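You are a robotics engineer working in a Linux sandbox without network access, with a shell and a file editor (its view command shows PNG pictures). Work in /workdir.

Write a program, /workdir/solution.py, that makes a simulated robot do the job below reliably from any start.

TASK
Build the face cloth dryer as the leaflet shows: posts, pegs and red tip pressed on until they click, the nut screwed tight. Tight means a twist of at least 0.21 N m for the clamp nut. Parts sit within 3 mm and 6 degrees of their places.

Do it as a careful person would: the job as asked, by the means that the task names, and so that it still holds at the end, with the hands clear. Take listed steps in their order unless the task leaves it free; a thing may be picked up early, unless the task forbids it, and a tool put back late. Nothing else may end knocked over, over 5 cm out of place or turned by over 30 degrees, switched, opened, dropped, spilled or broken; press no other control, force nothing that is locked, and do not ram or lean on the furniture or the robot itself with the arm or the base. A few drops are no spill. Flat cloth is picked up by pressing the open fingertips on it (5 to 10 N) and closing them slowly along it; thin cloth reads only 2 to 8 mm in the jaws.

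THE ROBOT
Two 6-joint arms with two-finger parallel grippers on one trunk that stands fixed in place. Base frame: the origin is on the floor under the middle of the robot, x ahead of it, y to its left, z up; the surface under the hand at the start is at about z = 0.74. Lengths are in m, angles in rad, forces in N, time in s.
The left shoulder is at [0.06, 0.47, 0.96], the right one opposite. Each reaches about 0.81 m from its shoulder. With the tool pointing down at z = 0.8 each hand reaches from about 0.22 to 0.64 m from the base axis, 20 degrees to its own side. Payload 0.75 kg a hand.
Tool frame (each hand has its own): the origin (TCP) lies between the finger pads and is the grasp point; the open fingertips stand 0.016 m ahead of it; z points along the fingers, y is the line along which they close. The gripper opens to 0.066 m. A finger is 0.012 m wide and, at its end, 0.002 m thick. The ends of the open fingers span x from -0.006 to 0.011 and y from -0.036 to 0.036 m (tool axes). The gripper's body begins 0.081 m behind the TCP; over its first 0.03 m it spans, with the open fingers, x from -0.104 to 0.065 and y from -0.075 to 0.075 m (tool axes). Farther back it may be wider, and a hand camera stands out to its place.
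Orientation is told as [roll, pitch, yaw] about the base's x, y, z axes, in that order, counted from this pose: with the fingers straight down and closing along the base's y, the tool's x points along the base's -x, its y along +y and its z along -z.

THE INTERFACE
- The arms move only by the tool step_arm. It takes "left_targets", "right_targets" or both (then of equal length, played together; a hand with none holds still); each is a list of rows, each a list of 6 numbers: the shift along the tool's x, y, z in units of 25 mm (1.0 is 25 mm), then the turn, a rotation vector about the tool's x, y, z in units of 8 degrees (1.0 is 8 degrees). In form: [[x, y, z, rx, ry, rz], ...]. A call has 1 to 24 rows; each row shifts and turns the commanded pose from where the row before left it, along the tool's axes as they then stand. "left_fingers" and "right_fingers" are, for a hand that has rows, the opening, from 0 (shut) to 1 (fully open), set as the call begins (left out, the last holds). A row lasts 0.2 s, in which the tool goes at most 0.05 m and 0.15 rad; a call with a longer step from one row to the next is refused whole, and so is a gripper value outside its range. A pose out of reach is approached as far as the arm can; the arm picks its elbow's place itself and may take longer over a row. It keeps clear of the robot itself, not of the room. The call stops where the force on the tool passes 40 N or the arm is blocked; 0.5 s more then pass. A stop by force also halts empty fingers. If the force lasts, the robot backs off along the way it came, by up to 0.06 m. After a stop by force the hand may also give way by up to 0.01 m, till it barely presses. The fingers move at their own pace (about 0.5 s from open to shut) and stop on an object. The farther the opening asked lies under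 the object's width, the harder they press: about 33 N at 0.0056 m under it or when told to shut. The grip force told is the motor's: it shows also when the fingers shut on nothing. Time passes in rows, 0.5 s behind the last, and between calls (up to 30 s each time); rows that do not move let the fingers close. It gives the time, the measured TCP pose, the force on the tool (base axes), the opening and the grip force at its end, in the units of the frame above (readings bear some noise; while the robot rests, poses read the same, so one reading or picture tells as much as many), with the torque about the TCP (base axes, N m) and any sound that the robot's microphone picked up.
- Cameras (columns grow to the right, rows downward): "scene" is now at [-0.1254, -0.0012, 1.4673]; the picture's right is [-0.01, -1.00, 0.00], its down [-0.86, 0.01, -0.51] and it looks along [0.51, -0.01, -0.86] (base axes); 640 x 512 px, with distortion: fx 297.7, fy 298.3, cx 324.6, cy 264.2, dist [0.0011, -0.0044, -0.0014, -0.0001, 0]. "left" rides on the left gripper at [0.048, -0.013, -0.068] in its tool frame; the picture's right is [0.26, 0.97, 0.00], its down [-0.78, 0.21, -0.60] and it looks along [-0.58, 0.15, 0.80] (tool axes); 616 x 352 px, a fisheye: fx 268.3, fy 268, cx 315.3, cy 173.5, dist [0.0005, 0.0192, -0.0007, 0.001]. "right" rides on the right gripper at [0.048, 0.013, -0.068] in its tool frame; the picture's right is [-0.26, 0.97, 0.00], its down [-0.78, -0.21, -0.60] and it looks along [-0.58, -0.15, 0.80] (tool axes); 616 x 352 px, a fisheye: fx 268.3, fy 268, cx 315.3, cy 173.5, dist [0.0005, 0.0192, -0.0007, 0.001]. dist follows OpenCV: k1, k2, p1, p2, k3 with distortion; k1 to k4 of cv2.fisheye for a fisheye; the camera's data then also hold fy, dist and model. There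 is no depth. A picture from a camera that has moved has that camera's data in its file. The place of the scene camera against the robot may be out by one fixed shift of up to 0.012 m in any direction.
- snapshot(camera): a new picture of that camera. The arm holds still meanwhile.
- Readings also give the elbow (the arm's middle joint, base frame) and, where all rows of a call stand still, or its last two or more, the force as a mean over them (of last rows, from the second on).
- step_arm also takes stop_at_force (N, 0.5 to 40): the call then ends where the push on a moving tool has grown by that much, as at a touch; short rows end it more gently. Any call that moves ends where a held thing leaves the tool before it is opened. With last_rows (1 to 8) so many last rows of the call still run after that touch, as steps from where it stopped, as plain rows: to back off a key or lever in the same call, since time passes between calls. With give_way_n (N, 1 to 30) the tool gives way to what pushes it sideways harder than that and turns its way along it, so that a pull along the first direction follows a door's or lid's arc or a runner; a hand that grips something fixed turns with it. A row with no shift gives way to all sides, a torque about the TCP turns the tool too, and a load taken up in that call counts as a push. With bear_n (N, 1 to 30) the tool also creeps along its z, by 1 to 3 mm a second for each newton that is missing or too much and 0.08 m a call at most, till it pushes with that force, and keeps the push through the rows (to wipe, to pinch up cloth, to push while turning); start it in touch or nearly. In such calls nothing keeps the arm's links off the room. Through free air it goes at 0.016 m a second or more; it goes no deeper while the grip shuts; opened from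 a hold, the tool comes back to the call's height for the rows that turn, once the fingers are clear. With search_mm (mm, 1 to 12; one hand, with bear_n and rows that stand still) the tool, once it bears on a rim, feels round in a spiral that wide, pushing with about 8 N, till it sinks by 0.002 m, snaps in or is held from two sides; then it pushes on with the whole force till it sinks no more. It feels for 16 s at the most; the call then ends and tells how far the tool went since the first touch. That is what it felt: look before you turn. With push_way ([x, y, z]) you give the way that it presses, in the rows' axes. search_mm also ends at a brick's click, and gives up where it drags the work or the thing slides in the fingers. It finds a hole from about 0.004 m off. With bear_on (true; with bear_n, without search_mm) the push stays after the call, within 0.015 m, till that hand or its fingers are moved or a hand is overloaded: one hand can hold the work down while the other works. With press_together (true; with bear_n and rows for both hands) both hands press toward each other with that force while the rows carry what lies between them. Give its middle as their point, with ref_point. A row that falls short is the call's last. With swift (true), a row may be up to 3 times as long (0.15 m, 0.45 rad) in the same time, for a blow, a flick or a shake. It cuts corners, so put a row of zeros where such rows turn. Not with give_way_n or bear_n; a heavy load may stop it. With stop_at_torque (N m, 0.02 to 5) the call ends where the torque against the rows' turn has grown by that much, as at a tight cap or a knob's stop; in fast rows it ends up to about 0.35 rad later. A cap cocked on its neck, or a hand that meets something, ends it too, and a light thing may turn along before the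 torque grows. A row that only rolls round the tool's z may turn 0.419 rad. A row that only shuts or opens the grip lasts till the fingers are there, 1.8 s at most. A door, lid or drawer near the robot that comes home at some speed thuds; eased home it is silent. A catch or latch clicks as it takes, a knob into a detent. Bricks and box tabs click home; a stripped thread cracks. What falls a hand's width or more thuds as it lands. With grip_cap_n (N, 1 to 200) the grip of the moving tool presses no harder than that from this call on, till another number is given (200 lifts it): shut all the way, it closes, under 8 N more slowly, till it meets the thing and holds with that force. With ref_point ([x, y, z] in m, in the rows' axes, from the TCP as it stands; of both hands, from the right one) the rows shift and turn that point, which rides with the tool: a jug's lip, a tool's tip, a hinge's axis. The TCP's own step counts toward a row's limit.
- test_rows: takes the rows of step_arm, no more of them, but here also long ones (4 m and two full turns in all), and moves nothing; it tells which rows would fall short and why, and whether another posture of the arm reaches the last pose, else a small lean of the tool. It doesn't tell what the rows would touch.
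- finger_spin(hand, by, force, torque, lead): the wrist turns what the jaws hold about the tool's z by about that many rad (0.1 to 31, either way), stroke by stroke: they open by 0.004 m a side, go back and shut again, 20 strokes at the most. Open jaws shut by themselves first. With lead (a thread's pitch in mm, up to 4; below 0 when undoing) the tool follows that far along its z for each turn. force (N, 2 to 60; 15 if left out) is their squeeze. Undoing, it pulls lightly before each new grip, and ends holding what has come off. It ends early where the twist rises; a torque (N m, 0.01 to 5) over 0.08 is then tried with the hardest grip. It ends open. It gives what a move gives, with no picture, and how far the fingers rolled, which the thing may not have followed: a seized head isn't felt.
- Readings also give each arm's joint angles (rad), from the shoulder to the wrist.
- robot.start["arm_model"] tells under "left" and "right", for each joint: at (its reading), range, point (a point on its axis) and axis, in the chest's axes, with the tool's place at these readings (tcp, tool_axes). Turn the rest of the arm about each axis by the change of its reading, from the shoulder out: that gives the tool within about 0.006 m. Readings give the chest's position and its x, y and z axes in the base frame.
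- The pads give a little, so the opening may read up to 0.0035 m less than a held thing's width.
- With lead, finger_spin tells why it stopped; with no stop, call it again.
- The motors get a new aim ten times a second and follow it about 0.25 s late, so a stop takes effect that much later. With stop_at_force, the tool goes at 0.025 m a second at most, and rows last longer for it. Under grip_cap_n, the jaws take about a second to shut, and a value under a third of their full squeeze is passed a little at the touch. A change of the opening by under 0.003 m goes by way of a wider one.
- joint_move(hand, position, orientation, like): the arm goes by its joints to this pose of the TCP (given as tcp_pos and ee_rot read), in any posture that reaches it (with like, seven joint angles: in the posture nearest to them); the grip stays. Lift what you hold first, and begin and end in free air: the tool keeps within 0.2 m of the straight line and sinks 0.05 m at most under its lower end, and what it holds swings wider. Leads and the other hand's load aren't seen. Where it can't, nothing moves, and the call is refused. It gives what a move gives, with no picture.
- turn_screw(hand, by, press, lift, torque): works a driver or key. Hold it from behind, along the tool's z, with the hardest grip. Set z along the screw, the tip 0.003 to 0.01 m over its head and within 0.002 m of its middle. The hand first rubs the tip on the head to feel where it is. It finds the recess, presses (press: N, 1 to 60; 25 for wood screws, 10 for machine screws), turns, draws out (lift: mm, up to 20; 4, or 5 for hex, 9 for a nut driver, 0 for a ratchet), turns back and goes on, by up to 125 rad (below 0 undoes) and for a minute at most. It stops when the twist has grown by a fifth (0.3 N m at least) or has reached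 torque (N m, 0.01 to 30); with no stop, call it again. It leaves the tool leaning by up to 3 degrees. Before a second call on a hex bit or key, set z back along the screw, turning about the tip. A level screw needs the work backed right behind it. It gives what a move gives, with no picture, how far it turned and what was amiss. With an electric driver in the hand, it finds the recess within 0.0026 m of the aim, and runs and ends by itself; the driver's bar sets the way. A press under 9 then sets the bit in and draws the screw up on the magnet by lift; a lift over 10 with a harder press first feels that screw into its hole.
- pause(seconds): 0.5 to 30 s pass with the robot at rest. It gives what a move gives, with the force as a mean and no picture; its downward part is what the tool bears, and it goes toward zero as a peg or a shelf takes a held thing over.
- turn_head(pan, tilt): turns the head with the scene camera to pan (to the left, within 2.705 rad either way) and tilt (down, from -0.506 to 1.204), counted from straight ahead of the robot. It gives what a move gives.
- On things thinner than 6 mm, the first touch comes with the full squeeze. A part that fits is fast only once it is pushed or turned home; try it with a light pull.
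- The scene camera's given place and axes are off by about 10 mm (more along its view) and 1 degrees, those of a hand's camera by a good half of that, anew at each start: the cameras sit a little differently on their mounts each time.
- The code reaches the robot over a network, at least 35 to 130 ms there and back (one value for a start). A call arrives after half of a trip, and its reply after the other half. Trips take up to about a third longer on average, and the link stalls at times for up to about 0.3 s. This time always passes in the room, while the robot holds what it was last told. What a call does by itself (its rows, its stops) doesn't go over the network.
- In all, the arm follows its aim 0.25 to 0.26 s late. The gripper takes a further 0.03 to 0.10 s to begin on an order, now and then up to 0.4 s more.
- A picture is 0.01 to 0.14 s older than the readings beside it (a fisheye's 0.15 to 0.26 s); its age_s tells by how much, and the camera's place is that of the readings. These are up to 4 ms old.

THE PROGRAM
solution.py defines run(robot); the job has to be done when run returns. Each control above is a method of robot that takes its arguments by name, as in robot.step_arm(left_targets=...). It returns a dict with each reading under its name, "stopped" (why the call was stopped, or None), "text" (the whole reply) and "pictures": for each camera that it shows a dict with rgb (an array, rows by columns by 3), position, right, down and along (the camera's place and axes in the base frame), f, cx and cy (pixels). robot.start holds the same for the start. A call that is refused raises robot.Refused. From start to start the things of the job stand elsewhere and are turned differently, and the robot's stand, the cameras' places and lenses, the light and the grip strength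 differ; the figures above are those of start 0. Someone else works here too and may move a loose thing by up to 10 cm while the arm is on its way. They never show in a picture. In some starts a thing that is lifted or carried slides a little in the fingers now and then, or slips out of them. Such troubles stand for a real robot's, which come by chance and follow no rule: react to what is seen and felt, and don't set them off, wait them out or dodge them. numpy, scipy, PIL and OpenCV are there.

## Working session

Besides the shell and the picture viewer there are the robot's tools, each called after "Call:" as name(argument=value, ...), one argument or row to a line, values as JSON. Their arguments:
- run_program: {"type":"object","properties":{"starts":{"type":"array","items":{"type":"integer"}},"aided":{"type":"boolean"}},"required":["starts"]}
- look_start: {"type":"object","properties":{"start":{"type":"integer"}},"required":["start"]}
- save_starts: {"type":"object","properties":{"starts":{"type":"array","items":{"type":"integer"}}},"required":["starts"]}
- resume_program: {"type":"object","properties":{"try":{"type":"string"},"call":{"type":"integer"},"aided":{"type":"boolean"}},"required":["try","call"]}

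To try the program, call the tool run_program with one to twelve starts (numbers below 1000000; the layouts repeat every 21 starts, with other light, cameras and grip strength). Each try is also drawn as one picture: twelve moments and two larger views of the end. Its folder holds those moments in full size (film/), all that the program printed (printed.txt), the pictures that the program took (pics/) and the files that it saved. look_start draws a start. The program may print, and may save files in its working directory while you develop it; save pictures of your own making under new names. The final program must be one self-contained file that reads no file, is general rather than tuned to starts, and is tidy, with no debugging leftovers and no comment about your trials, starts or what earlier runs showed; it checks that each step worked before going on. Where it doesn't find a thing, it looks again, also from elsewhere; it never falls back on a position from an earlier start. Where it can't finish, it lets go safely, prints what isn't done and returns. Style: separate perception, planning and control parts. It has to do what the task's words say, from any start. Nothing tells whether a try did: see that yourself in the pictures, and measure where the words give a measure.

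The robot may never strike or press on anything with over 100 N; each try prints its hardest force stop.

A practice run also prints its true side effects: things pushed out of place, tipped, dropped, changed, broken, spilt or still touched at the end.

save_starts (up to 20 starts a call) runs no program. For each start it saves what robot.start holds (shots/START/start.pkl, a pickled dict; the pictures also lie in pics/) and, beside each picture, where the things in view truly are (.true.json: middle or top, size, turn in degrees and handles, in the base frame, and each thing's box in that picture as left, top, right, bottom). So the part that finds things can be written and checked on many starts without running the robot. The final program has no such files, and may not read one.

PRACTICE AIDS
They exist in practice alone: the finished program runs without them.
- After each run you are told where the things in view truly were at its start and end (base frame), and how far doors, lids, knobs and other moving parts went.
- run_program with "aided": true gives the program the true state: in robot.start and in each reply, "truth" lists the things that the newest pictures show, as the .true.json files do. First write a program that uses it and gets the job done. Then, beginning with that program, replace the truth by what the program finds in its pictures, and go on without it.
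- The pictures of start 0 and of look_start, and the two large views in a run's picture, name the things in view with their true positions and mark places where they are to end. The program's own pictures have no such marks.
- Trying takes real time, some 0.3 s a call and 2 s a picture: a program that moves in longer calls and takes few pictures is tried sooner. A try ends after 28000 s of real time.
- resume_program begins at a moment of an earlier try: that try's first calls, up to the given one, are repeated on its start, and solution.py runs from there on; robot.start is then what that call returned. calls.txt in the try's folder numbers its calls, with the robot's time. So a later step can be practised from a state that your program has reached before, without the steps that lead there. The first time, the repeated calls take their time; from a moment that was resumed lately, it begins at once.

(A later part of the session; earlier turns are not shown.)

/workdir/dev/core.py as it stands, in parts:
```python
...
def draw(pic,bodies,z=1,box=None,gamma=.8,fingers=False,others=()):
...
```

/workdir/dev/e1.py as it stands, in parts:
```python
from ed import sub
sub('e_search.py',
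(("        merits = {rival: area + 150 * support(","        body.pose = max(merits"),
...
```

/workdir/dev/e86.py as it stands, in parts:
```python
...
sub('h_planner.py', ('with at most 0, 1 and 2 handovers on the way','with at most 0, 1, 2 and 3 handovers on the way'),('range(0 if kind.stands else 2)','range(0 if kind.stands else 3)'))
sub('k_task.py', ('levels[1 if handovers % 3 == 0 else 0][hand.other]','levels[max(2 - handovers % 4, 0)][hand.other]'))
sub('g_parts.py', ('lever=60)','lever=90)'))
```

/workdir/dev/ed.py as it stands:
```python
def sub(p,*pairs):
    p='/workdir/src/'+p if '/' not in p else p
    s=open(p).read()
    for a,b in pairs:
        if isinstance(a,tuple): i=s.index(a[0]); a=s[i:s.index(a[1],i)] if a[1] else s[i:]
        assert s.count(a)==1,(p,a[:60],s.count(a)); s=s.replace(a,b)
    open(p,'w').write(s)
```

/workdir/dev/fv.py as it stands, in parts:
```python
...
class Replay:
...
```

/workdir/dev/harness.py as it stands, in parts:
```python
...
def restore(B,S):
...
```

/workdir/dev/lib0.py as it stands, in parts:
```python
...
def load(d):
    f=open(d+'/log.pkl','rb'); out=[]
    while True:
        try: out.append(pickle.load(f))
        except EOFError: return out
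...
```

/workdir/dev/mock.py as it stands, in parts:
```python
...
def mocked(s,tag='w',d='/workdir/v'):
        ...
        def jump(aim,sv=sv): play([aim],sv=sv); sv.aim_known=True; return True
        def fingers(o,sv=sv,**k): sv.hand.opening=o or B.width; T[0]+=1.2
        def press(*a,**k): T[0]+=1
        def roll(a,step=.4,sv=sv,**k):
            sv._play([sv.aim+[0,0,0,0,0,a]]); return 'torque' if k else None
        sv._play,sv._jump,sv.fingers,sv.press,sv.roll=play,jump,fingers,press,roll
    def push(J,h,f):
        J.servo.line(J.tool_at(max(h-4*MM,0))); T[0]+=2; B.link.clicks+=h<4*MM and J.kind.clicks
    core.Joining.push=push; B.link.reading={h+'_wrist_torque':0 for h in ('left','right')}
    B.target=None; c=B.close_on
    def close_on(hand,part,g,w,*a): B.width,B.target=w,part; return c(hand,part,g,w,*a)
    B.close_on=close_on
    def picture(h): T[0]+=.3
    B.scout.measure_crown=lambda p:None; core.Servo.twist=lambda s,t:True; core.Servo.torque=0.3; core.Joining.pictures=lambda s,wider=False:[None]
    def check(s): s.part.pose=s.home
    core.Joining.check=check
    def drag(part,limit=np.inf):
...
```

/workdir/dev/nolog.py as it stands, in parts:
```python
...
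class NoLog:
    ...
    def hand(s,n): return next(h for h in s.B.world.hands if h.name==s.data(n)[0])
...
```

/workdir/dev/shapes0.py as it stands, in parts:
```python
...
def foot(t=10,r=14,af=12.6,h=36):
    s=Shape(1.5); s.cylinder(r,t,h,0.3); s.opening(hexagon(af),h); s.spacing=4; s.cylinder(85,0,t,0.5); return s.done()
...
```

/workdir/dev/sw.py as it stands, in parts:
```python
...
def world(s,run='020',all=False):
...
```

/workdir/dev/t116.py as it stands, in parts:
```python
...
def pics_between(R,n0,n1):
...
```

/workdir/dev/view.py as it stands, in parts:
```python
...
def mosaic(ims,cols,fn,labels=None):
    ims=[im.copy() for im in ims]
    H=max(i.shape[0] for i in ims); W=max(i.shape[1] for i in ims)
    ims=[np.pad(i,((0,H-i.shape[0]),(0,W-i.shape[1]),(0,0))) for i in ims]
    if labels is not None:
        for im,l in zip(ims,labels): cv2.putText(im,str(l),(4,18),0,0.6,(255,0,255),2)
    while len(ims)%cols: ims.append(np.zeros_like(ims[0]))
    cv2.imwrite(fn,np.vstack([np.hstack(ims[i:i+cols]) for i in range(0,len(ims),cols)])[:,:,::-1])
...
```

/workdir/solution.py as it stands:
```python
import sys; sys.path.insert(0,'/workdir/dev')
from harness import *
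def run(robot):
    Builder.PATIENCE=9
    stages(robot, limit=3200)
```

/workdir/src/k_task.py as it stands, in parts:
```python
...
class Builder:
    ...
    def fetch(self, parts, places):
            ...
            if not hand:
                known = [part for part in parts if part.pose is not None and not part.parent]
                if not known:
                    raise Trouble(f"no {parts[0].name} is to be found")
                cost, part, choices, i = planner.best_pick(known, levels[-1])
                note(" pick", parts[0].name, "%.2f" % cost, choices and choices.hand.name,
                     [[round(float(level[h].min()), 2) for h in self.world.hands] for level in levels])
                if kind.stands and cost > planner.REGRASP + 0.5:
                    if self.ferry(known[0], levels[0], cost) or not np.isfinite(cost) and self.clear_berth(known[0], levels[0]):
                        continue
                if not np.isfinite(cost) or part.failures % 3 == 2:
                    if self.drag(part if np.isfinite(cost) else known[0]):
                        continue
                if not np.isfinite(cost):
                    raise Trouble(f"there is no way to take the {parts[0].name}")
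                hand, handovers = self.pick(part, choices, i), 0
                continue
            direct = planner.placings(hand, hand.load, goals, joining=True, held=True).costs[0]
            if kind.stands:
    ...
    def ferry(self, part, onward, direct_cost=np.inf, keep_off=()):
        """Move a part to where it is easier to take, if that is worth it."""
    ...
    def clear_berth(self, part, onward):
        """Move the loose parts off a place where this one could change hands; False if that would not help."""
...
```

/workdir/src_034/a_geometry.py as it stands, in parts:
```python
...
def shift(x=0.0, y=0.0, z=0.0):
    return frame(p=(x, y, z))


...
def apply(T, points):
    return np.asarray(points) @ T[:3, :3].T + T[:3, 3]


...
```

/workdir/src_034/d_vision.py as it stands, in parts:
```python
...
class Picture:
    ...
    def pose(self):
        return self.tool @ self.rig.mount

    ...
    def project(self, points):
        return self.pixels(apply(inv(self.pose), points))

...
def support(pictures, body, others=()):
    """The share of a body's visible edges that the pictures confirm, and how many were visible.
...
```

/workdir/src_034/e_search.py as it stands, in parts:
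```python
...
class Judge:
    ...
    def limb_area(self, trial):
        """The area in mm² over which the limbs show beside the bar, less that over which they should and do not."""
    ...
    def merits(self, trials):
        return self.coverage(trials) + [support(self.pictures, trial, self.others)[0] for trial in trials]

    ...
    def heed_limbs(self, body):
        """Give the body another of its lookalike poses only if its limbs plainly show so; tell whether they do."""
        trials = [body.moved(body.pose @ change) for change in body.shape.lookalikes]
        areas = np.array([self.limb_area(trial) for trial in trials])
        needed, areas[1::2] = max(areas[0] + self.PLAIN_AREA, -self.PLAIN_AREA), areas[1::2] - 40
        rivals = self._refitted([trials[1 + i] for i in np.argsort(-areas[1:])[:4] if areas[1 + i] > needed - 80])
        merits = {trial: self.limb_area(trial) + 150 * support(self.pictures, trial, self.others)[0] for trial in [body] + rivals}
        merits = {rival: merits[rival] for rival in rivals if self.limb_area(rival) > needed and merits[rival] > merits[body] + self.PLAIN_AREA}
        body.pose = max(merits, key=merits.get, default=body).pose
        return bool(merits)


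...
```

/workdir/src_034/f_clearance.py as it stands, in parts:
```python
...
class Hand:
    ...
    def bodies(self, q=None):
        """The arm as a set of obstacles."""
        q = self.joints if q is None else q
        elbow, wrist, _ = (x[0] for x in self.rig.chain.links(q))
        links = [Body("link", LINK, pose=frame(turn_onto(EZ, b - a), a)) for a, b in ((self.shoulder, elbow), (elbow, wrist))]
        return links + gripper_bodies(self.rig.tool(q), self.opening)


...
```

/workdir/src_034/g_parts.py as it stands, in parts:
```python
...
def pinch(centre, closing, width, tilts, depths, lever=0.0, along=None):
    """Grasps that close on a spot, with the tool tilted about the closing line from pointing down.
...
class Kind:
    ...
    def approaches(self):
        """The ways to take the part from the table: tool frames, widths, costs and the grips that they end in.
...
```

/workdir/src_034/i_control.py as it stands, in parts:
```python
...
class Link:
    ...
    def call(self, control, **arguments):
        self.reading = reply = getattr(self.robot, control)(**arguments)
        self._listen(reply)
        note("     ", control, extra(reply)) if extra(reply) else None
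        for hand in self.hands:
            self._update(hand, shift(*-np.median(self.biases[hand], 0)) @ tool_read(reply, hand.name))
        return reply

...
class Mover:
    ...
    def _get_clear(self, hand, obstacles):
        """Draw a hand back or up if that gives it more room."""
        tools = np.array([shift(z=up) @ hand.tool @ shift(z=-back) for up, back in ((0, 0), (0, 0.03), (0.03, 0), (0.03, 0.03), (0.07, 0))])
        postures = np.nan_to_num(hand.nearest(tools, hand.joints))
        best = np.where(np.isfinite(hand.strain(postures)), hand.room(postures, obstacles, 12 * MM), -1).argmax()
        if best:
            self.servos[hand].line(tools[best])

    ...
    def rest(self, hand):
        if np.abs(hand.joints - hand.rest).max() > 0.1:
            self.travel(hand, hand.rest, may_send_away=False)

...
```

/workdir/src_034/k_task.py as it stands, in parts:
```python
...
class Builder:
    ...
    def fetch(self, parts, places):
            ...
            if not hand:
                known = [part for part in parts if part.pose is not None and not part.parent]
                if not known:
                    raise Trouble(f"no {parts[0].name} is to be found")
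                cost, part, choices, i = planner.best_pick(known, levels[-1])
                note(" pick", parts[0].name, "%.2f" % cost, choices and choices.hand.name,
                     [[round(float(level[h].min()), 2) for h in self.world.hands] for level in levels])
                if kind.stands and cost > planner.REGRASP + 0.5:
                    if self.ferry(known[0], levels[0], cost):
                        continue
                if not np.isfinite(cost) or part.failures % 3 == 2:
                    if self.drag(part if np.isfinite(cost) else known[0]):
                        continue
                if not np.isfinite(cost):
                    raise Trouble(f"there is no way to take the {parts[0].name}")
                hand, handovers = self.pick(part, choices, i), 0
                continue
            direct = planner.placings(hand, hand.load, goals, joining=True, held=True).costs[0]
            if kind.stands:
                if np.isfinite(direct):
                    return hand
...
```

```bash
cd /workdir/dev; cat > t134.py <<'E'
from t116 import *
R=Replay('034_start81'); restore(R.B,pickle.load(open(R.d+'/ck_peg2.pkl','rb'))); pt=np.array([.416,-.207,1.017]); ims=[]; lab=[]
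P=pics_between(R,928,1011)
for p in [P[i] for i in (0,1,2,3,6,7,8,9,10,11,-4,-3,-2,-1)]:
    w=int(0.035/np.linalg.norm(p.pose[:3,3]-pt)*268); c=np.clip(p.project(pt[None])[0].astype(int),w,p.size-w)
    ims.append(draw(p,[],300,(c[0]-w,c[1]-w,c[0]+w,c[1]+w),gamma=.7,others=[])); lab.append(p.n)
mosaic(ims,5,'/workdir/v/a.png',lab)
for f in R.F:
    if f['n'] in (918,930,943,955,976,997):
        restore(R.B,f['after']); h=R.B.world.hands[1]
        if h.load: print(f['n'],np.round(apply(h.grip,FINGERTIP)/MM,1),np.round(h.grip[:3,2],2),np.round(h.grip[:3,1],2))
for n in range(925,936): print(n,R.call(n)[0],R.call(n)[2].get('heard'),R.call(n)[2].get('right_force'))
E
python t134.py
```

```text
918 [7.6 0.2 7.1] [ 0.    0.71 -0.71] [1. 0. 0.]
918 [7.6 0.2 7.1] [ 0.    0.71 -0.71] [ 1.  0. -0.]
918 [7.6 0.2 7.1] [ 0.    0.71 -0.71] [ 1.  0. -0.]
930 [7.4 0.7 7.4] [-0.05  0.71 -0.7 ] [1.   0.07 0.  ]
930 [7.4 0.7 7.4] [-0.05  0.71 -0.7 ] [1.   0.07 0.  ]
930 [7.4 0.7 7.4] [-0.05  0.71 -0.7 ] [1.   0.07 0.  ]
930 [7.4 0.7 7.4] [-0.05  0.71 -0.7 ] [1.   0.07 0.  ]
930 [7.4 0.7 7.4] [-0.05  0.71 -0.7 ] [1.   0.07 0.  ]
943 [7.7 0.5 7.3] [-0.04  0.71 -0.7 ] [ 1.    0.06 -0.  ]
943 [7.7 0.5 7.3] [-0.04  0.71 -0.7 ] [ 1.    0.06 -0.  ]
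943 [7.7 0.5 7.3] [-0.04  0.71 -0.7 ] [ 1.    0.06 -0.  ]
943 [7.7 0.5 7.3] [-0.04  0.71 -0.7 ] [ 1.    0.06 -0.  ]
943 [7.7 0.5 7.3] [-0.04  0.71 -0.7 ] [ 1.    0.06 -0.  ]
955 [7.6 0.4 9. ] [-0.04  0.71 -0.7 ] [1.   0.06 0.01]
955 [7.6 0.4 9. ] [-0.05  0.71 -0.7 ] [1.   0.06 0.  ]
955 [7.6 0.4 9. ] [-0.05  0.71 -0.7 ] [1.   0.06 0.  ]
955 [7.6 0.4 9. ] [-0.05  0.71 -0.7 ] [1.   0.06 0.  ]
955 [7.6 0.4 9. ] [-0.05  0.71 -0.7 ] [1.   0.06 0.  ]
976 [7.5 0.3 9.2] [-0.04  0.72 -0.69] [1.   0.06 0.  ]
976 [7.5 0.3 9.2] [-0.04  0.72 -0.69] [1.   0.06 0.  ]
976 [7.5 0.3 9.2] [-0.04  0.72 -0.69] [1.   0.06 0.  ]
976 [7.5 0.3 9.2] [-0.04  0.72 -0.69] [1.   0.06 0.  ]
976 [7.5 0.3 9.2] [-0.04  0.72 -0.69] [1.   0.06 0.  ]
997 [7.5 1.1 9.1] [-0.05  0.71 -0.7 ] [1.   0.07 0.  ]
997 [7.5 1.1 9.1] [-0.05  0.71 -0.7 ] [1.   0.07 0.  ]
997 [7.5 1.1 9.1] [-0.05  0.71 -0.7 ] [1.   0.07 0.  ]
997 [7.5 1.1 9.1] [-0.05  0.71 -0.7 ] [1.   0.07 0.  ]
997 [7.5 1.1 9.1] [-0.05  0.71 -0.7 ] [1.   0.07 0.  ]
925 step_arm None [0.5, 1.9, 3.3]
926 step_arm None [0.0, -1.1, 3.3]
927 step_arm None [-1.7, 0.5, 7.6]
928 step_arm None [-0.3, -0.2, 0.9]
929 snapshot None None
930 snapshot None None
931 step_arm None [-0.8, -3.7, 6.9]
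932 step_arm None [0.5, -1.9, 0.1]
933 snapshot None None
934 snapshot None None
935 step_arm None [-1.3, -1.6, 15.0]
```

View /workdir/v/a.png

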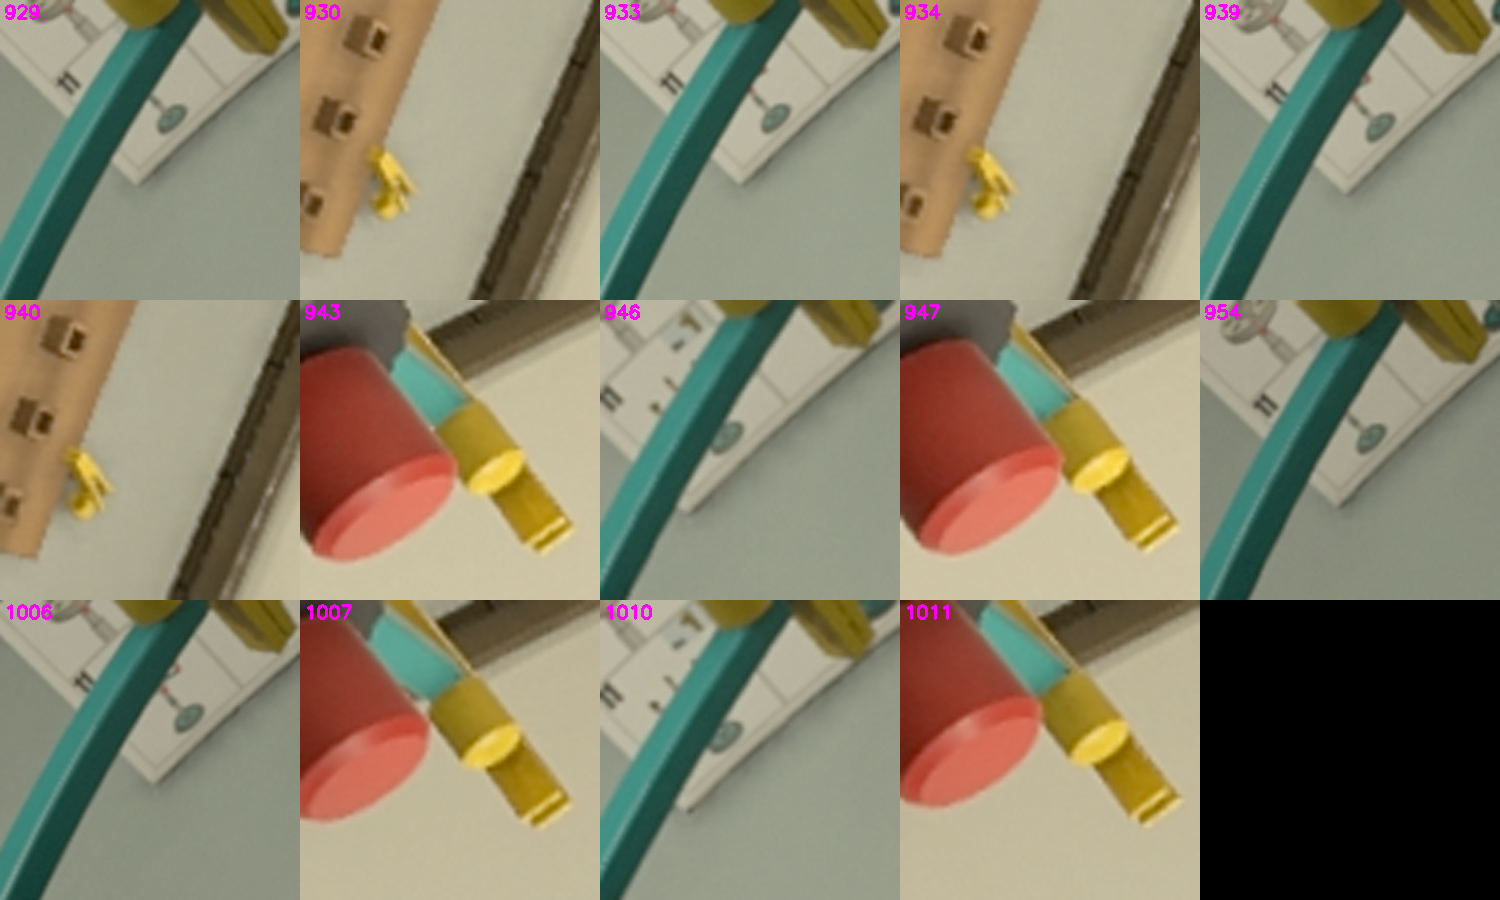

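```bash
cd /workdir/dev; python - <<'E'
from ed import sub
sub('e_search.py',
("""        merits = {rival: merits[rival] for rival in rivals if self.limb_area(rival) > needed and merits[rival] > merits[body] + self.PLAIN_AREA}
        body.pose = max(merits, key=merits.get, default=body).pose
        return bool(merits)
""","""        rivals = [rival for rival in rivals if self.limb_area(rival) > needed and merits[rival] > merits[body] + self.PLAIN_AREA]
        body.pose = max(rivals, key=merits.get, default=body).pose
        return bool(rivals)
"""))
sub('k_task.py',
("""                    if self.ferry(known[0], levels[0], cost) or not np.isfinite(cost) and self.clear_berth(known[0], levels[0]):
                        continue
""","""                    if self.ferry(known[0], levels[0], cost):
                        continue
                    if not np.isfinite(cost) and self.clear_berth(known[0], levels[0]):
                        continue
"""))
E
(timeout 400 python fake.py 031_start19 few > /tmp/fake.out 2>&1 &) ; timeout 200 python mock.py 10 2>&1 | tail -5; tail -3 /tmp/fake.out; tail -2 /workdir/v/fake.txt; grep -c STROKE /workdir/v/fake.txt; grep '!!\|Traceback' /workdir/v/fake.txt; cat build.py
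```

```text
10 0s 0c open [('dish', 1)] meets 0 looks 0 hits [] ['B.build()\n         ~~~~~~~^^\n  File "/workdir/src/k_task.py", line 432, in build\n    troubles, began = 0, self.link.reading["time"]\n                         ~~~~~~~~~~~~~~~~~^^^^^^^^\nKeyError: \'time\'\n']
[764s]   push  4 [ 0.7 -0.3 -7.  -1.1 -0.4 -0.1]
[777s] !! the dryer is built
3
[777s] !! the dryer is built
"""build.py [OUT]: joins the src modules into one file, without the dev notes"""
import ast,glob,sys,re
HEAD='''"""Builds the face cloth dryer as its leaflet shows.

The parts are known by their shapes. The hand cameras survey the table, which also calibrates both arms,
and each part is found by its colour and measured by its edges. The foot is slid to where both hands can
work on it. Then, in the leaflet's order, each part is picked up, passed to the other hand if it needs
another grip, and guided onto its seat while the other hand watches. A step counts as done only after a
click, a twist that the nut withstands, or a picture of the part on its seat.

Sections: geometry, kinematics, shapes, perception, planning, control, looking, and the job itself.
Lengths are in m and angles in rad, unless marked as mm or degrees.
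"""

'''
text=''.join(open(f).read() for f in sorted(glob.glob('/workdir/src/[a-z]_*.py')))
lines=text.splitlines(True); drop=set()
isnote=lambda v:isinstance(v,ast.Call) and getattr(v.func,'id','')=='note'
for n in ast.walk(ast.parse(text)):
    if isinstance(n,ast.Expr) and (isnote(n.value) or isinstance(n.value,ast.IfExp) and isnote(n.value.body)): drop|=set(range(n.lineno-1,n.end_lineno))
    if isinstance(n,ast.FunctionDef) and n.name in ('note','fmt'): drop|=set(range(n.lineno-1,n.end_lineno+2))
out=HEAD+''.join(l for i,l in enumerate(lines) if i not in drop)
tree=ast.parse(out); assert not re.search(r'\b(note|fmt|extra)\(|traceback',out)
for f in ast.walk(tree):
    if isinstance(f,ast.FunctionDef):
        names=[n for n in ast.walk(f) if isinstance(n,ast.Name)]
        un={n.id for n in names if isinstance(n.ctx,ast.Store)}-{n.id for n in names if isinstance(n.ctx,ast.Load)}-{'_'}
        un|={a.arg for a in f.args.args}-{n.id for n in names}-{'self'}
        if un: print('unused in',f.name,un)
    if isinstance(f,(ast.FunctionDef,ast.ClassDef)) and not f.name.startswith('__') and f.name!='run' and len(re.findall(r'\b%s\b'%f.name,out))<2: print('never used:',f.name)
open(sys.argv[1] if len(sys.argv)>1 else '/workdir/solution.py','w').write(out)
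print(out.count('\n'),'lines; longest',max(map(len,out.splitlines())),'; over 130:',sum(len(l)>130 for l in out.splitlines()))
```

```bash
cd /workdir/dev; sed -i "s/B.link.reading={h+'_wrist_torque':0 for h in ('left','right')}/B.link.reading={'time':0,**{h+'_wrist_torque':0 for h in ('left','right')}}/" mock.py; timeout 150 python mock.py 13 2>&1 | tail -3; while pgrep -f fake.py >/dev/null; do sleep 2; done; tail -3 /tmp/fake.out; tail -2 /workdir/v/fake.txt; grep  'STROKE\|regrip\|twist' /workdir/v/fake.txt | head -20; grep '!!\|Traceback' /workdir/v/fake.txt; python build.py; cd ..; python -c "
import solution, re; print('ok')"; awk 'length>135{print FILENAME": "FNR": "length}' solution.py | wc -l
```

```text
    S=pickle.load(open(f'{d}/ck_{tag}.pkl','rb')); B=Builder(Fake(S['start'])); restore(B,S); return B
                  ~~~~^^^^^^^^^^^^^^^^^^^^^^^^^^
FileNotFoundError: [Errno 2] No such file or directory: '/workdir/v/ck_w13.pkl'
missing []
776.6000000000004 []
[764s]   push  4 [ 0.7 -0.3 -7.  -1.1 -0.4 -0.1]
[777s] !! the dryer is built
[592s]   regrip [-0.3 -0.4 -0.3 -0.2 -0.1  0.1] 31.0 lean 0.2
[596s]   STROKE False -0.62 0.000 31.0 [  0.8  -0.3 -14.7  -1.   -1.9 -70.5]
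[599s]   STROKE False 0.61 0.000 31.0 [   0.2   -0.6  -14.7   -1.9   -1.3 -141. ]
[600s]   STROKE True 0.86 0.000 31.0 [   0.    -0.6  -14.7   -2.1   -1.1 -155.2]
[606s]   regrip [ 0.4 -0.1 -0.3  0.2 -0.5 -0.1] 31.0 lean 0.2
[607s]   twist 0.000 -1.773 31.0
[608s]   twist 0.000 -1.703 31.0
[610s]   twist 0.000 -1.636 31.0
[611s]   twist 0.000 -1.565 31.0
[612s]   twist 0.000 -1.493 31.0
[613s]   twist 0.000 -1.423 31.0
[614s]   twist 0.000 -1.352 31.0
[616s]   twist 0.000 -1.283 31.0
[617s]   twist 0.000 -1.214 31.0
[618s]   twist 0.000 -1.146 31.0
[619s]   twist 0.000 -1.074 31.0
[620s]   twist 0.000 -1.008 31.0
[622s]   twist 0.000 -0.936 31.0
[623s]   twist 0.000 -0.867 31.0
[624s]   twist 0.000 -0.794 31.0
[777s] !! the dryer is built
unused in _mask {'free'}
3661 lines; longest 144 ; over 130: 29
ok
10
```

```bash
cd /workdir; grep -n 'def _mask' -A14 src/*.py | cut -c1-190; awk 'length>135{print FNR": "$0}' solution.py
```

```text
src/e_search.py:340:    def _mask(self, bodies, colour):
src/e_search.py-341-        """Leave out the pixels that known bodies explain, or in which they may hide the colour."""
src/e_search.py-342-        for picture, free in self._free.items():
src/e_search.py-343-            free &= ~covered(picture, [body for body in bodies if body.colour in (colour, "white", None) or colour not in TINTS])
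src/e_search.py-344-            free &= ~covered(picture, bodies, 1) | (picture.colour(colour) > 0.5)
src/e_search.py-345-
src/e_search.py-346-    def _take(self, waiting, pose):
src/e_search.py-347-        body = waiting.pop(0)
src/e_search.py-348-        body.pose = pose
src/e_search.py-349-        self.known.append(body)
src/e_search.py-350-        self._mask([body], body.colour)
src/e_search.py-351-
src/e_search.py-352-
src/e_search.py-353-def best_pictures(pictures, body, count):
src/e_search.py-354-    """The pictures that show most of the body, and largest."""
1580:         return least_squares(lambda x: np.r_[weights * offset(tool, self.rig.tool(x)), 0.005 * (x - q)], q, bounds=(low - 1e-6, high + 1e-6)).x
1726:     grasps += pinch((0, 0, -8), EY, 9.6, ALL_ROUND, (1, 3.5), lever=None) + pinch((0, 0, -9), EX, 11.1, ALL_ROUND, (1, 3.5), lever=None)
1793:                     poses = np.array([shift(*tips[i]) @ frame(ry(angle), ry(angle) @ -tips[i]) @ self.grips[i] for i in left]).reshape(-1, 4, 4)
2089:                     total = choices.costs + onward[hand][part.kind.approaches[3]] + part.failures * self.rng.random(len(choices.costs)) * 0.5
2306:         apart = np.linalg.norm(grips[:, :3, 2] - grips[i, :3, 2], axis=1) + np.linalg.norm(grips[:, :3, 3] - grips[i, :3, 3], axis=1) / 0.04
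2608:         tools = np.array([shift(z=up) @ hand.tool @ shift(z=-back) for up, back in ((0, 0), (0, 0.03), (0.03, 0), (0.03, 0.03), (0.07, 0))])
2619:         remedies += [lambda: self._get_clear(hand, obstacles + hand.other.bodies())] + [lambda: self.rest(hand)] * (goal is not hand.rest)
2825:         if np.abs(dryer.pose - foot.pose)[:3, 3].max() > 5 * MM and support([picture], dryer, others)[0] > max(before + 0.12, self.SURE):
3350:         self.choice = builder.planner.placings(hand, self.part, [parent.pose @ seat for parent, seat in places], joining=True, held=True)
3592:         tools = [frame(turn_onto(turn[:, 2], unit(lean * outward - self.home[:3, 2])) @ turn, point) for lean in np.arange(0, 0.5, 0.012)]
```

```bash
cd /workdir/dev; cp ../solution.py /tmp/before.py; python - <<'E'
import glob
R=[("0.005 * (x - q)], q, bounds=","0.005 * (x - q)], q,\n"+" "*29+"bounds="),
("grasps += pinch((0, 0, -8), EY, 9.6, ALL_ROUND, (1, 3.5), lever=None) + pinch(","grasps += (pinch((0, 0, -8), EY, 9.6, ALL_ROUND, (1, 3.5), lever=None)\n               + pinch("),
("pinch((0, 0, -9), EX, 11.1, ALL_ROUND, (1, 3.5), lever=None)","pinch((0, 0, -9), EX, 11.1, ALL_ROUND, (1, 3.5), lever=None))"),
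("@ self.grips[i] for i in left]).reshape","@ self.grips[i]\n"+" "*38+"for i in left]).reshape"),
("total = choices.costs + onward[hand][part.kind.approaches[3]] + part.failures * self.rng.random(len(choices.costs)) * 0.5","total = (choices.costs + onward[hand][part.kind.approaches[3]]\n"+" "*29+"+ part.failures * self.rng.random(len(choices.costs)) * 0.5)"),
("apart = np.linalg.norm(grips[:, :3, 2] - grips[i, :3, 2], axis=1) + np.linalg.norm(grips[:, :3, 3] - grips[i, :3, 3], axis=1) / 0.04","apart = (np.linalg.norm(grips[:, :3, 2] - grips[i, :3, 2], axis=1)\n"+" "*17+"+ np.linalg.norm(grips[:, :3, 3] - grips[i, :3, 3], axis=1) / 0.04)"),
("shift(z=-back) for up, back in ((0, 0)","shift(z=-back)\n"+" "*26+"for up, back in ((0, 0)"),
("remedies += [lambda: self._get_clear(hand, obstacles + hand.other.bodies())] + [lambda: self.rest(hand)] * (goal is not hand.rest)","remedies += ([lambda: self._get_clear(hand, obstacles + hand.other.bodies())]\n"+" "*21+"+ [lambda: self.rest(hand)] * (goal is not hand.rest))"),
("if np.abs(dryer.pose - foot.pose)[:3, 3].max() > 5 * MM and support([picture], dryer, others)[0] > max(before + 0.12, self.SURE):","if (np.abs(dryer.pose - foot.pose)[:3, 3].max() > 5 * MM\n"+" "*16+"and support([picture], dryer, others)[0] > max(before + 0.12, self.SURE)):"),
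("for parent, seat in places], joining=True, held=True)","for parent, seat in places],\n"+" "*47+"joining=True, held=True)"),
("@ turn, point) for lean in np.arange(0, 0.5, 0.012)]","@ turn, point)\n"+" "*17+"for lean in np.arange(0, 0.5, 0.012)]")]
for a,b in R:
    hit=[f for f in glob.glob('/workdir/src/*.py') if a in open(f).read()]; assert len(hit)==1,(a,hit)
    t=open(hit[0]).read(); assert t.count(a)==1; open(hit[0],'w').write(t.replace(a,b))
E
python build.py; python -c "
import ast; print(ast.dump(ast.parse(open('/tmp/before.py').read()))==ast.dump(ast.parse(open('/workdir/solution.py').read())))"; cd ..; cp -r src src_035; cp solution.py built_035.py; grep -n 'open(\|import \|pickle' solution.py
```

```text
unused in _mask {'free'}
3671 lines; longest 135 ; over 130: 19
True
13:from contextlib import contextmanager
14:from functools import cached_property
15:from itertools import islice, product
17:import cv2
18:import numpy as np
19:from scipy.linalg import block_diag
20:from scipy.ndimage import binary_dilation
21:from scipy.optimize import least_squares
22:from scipy.sparse.csgraph import dijkstra
23:from scipy.spatial import ConvexHull, cKDTree
24:from scipy.spatial.transform import Rotation
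25:from scipy.stats import theilslopes
```

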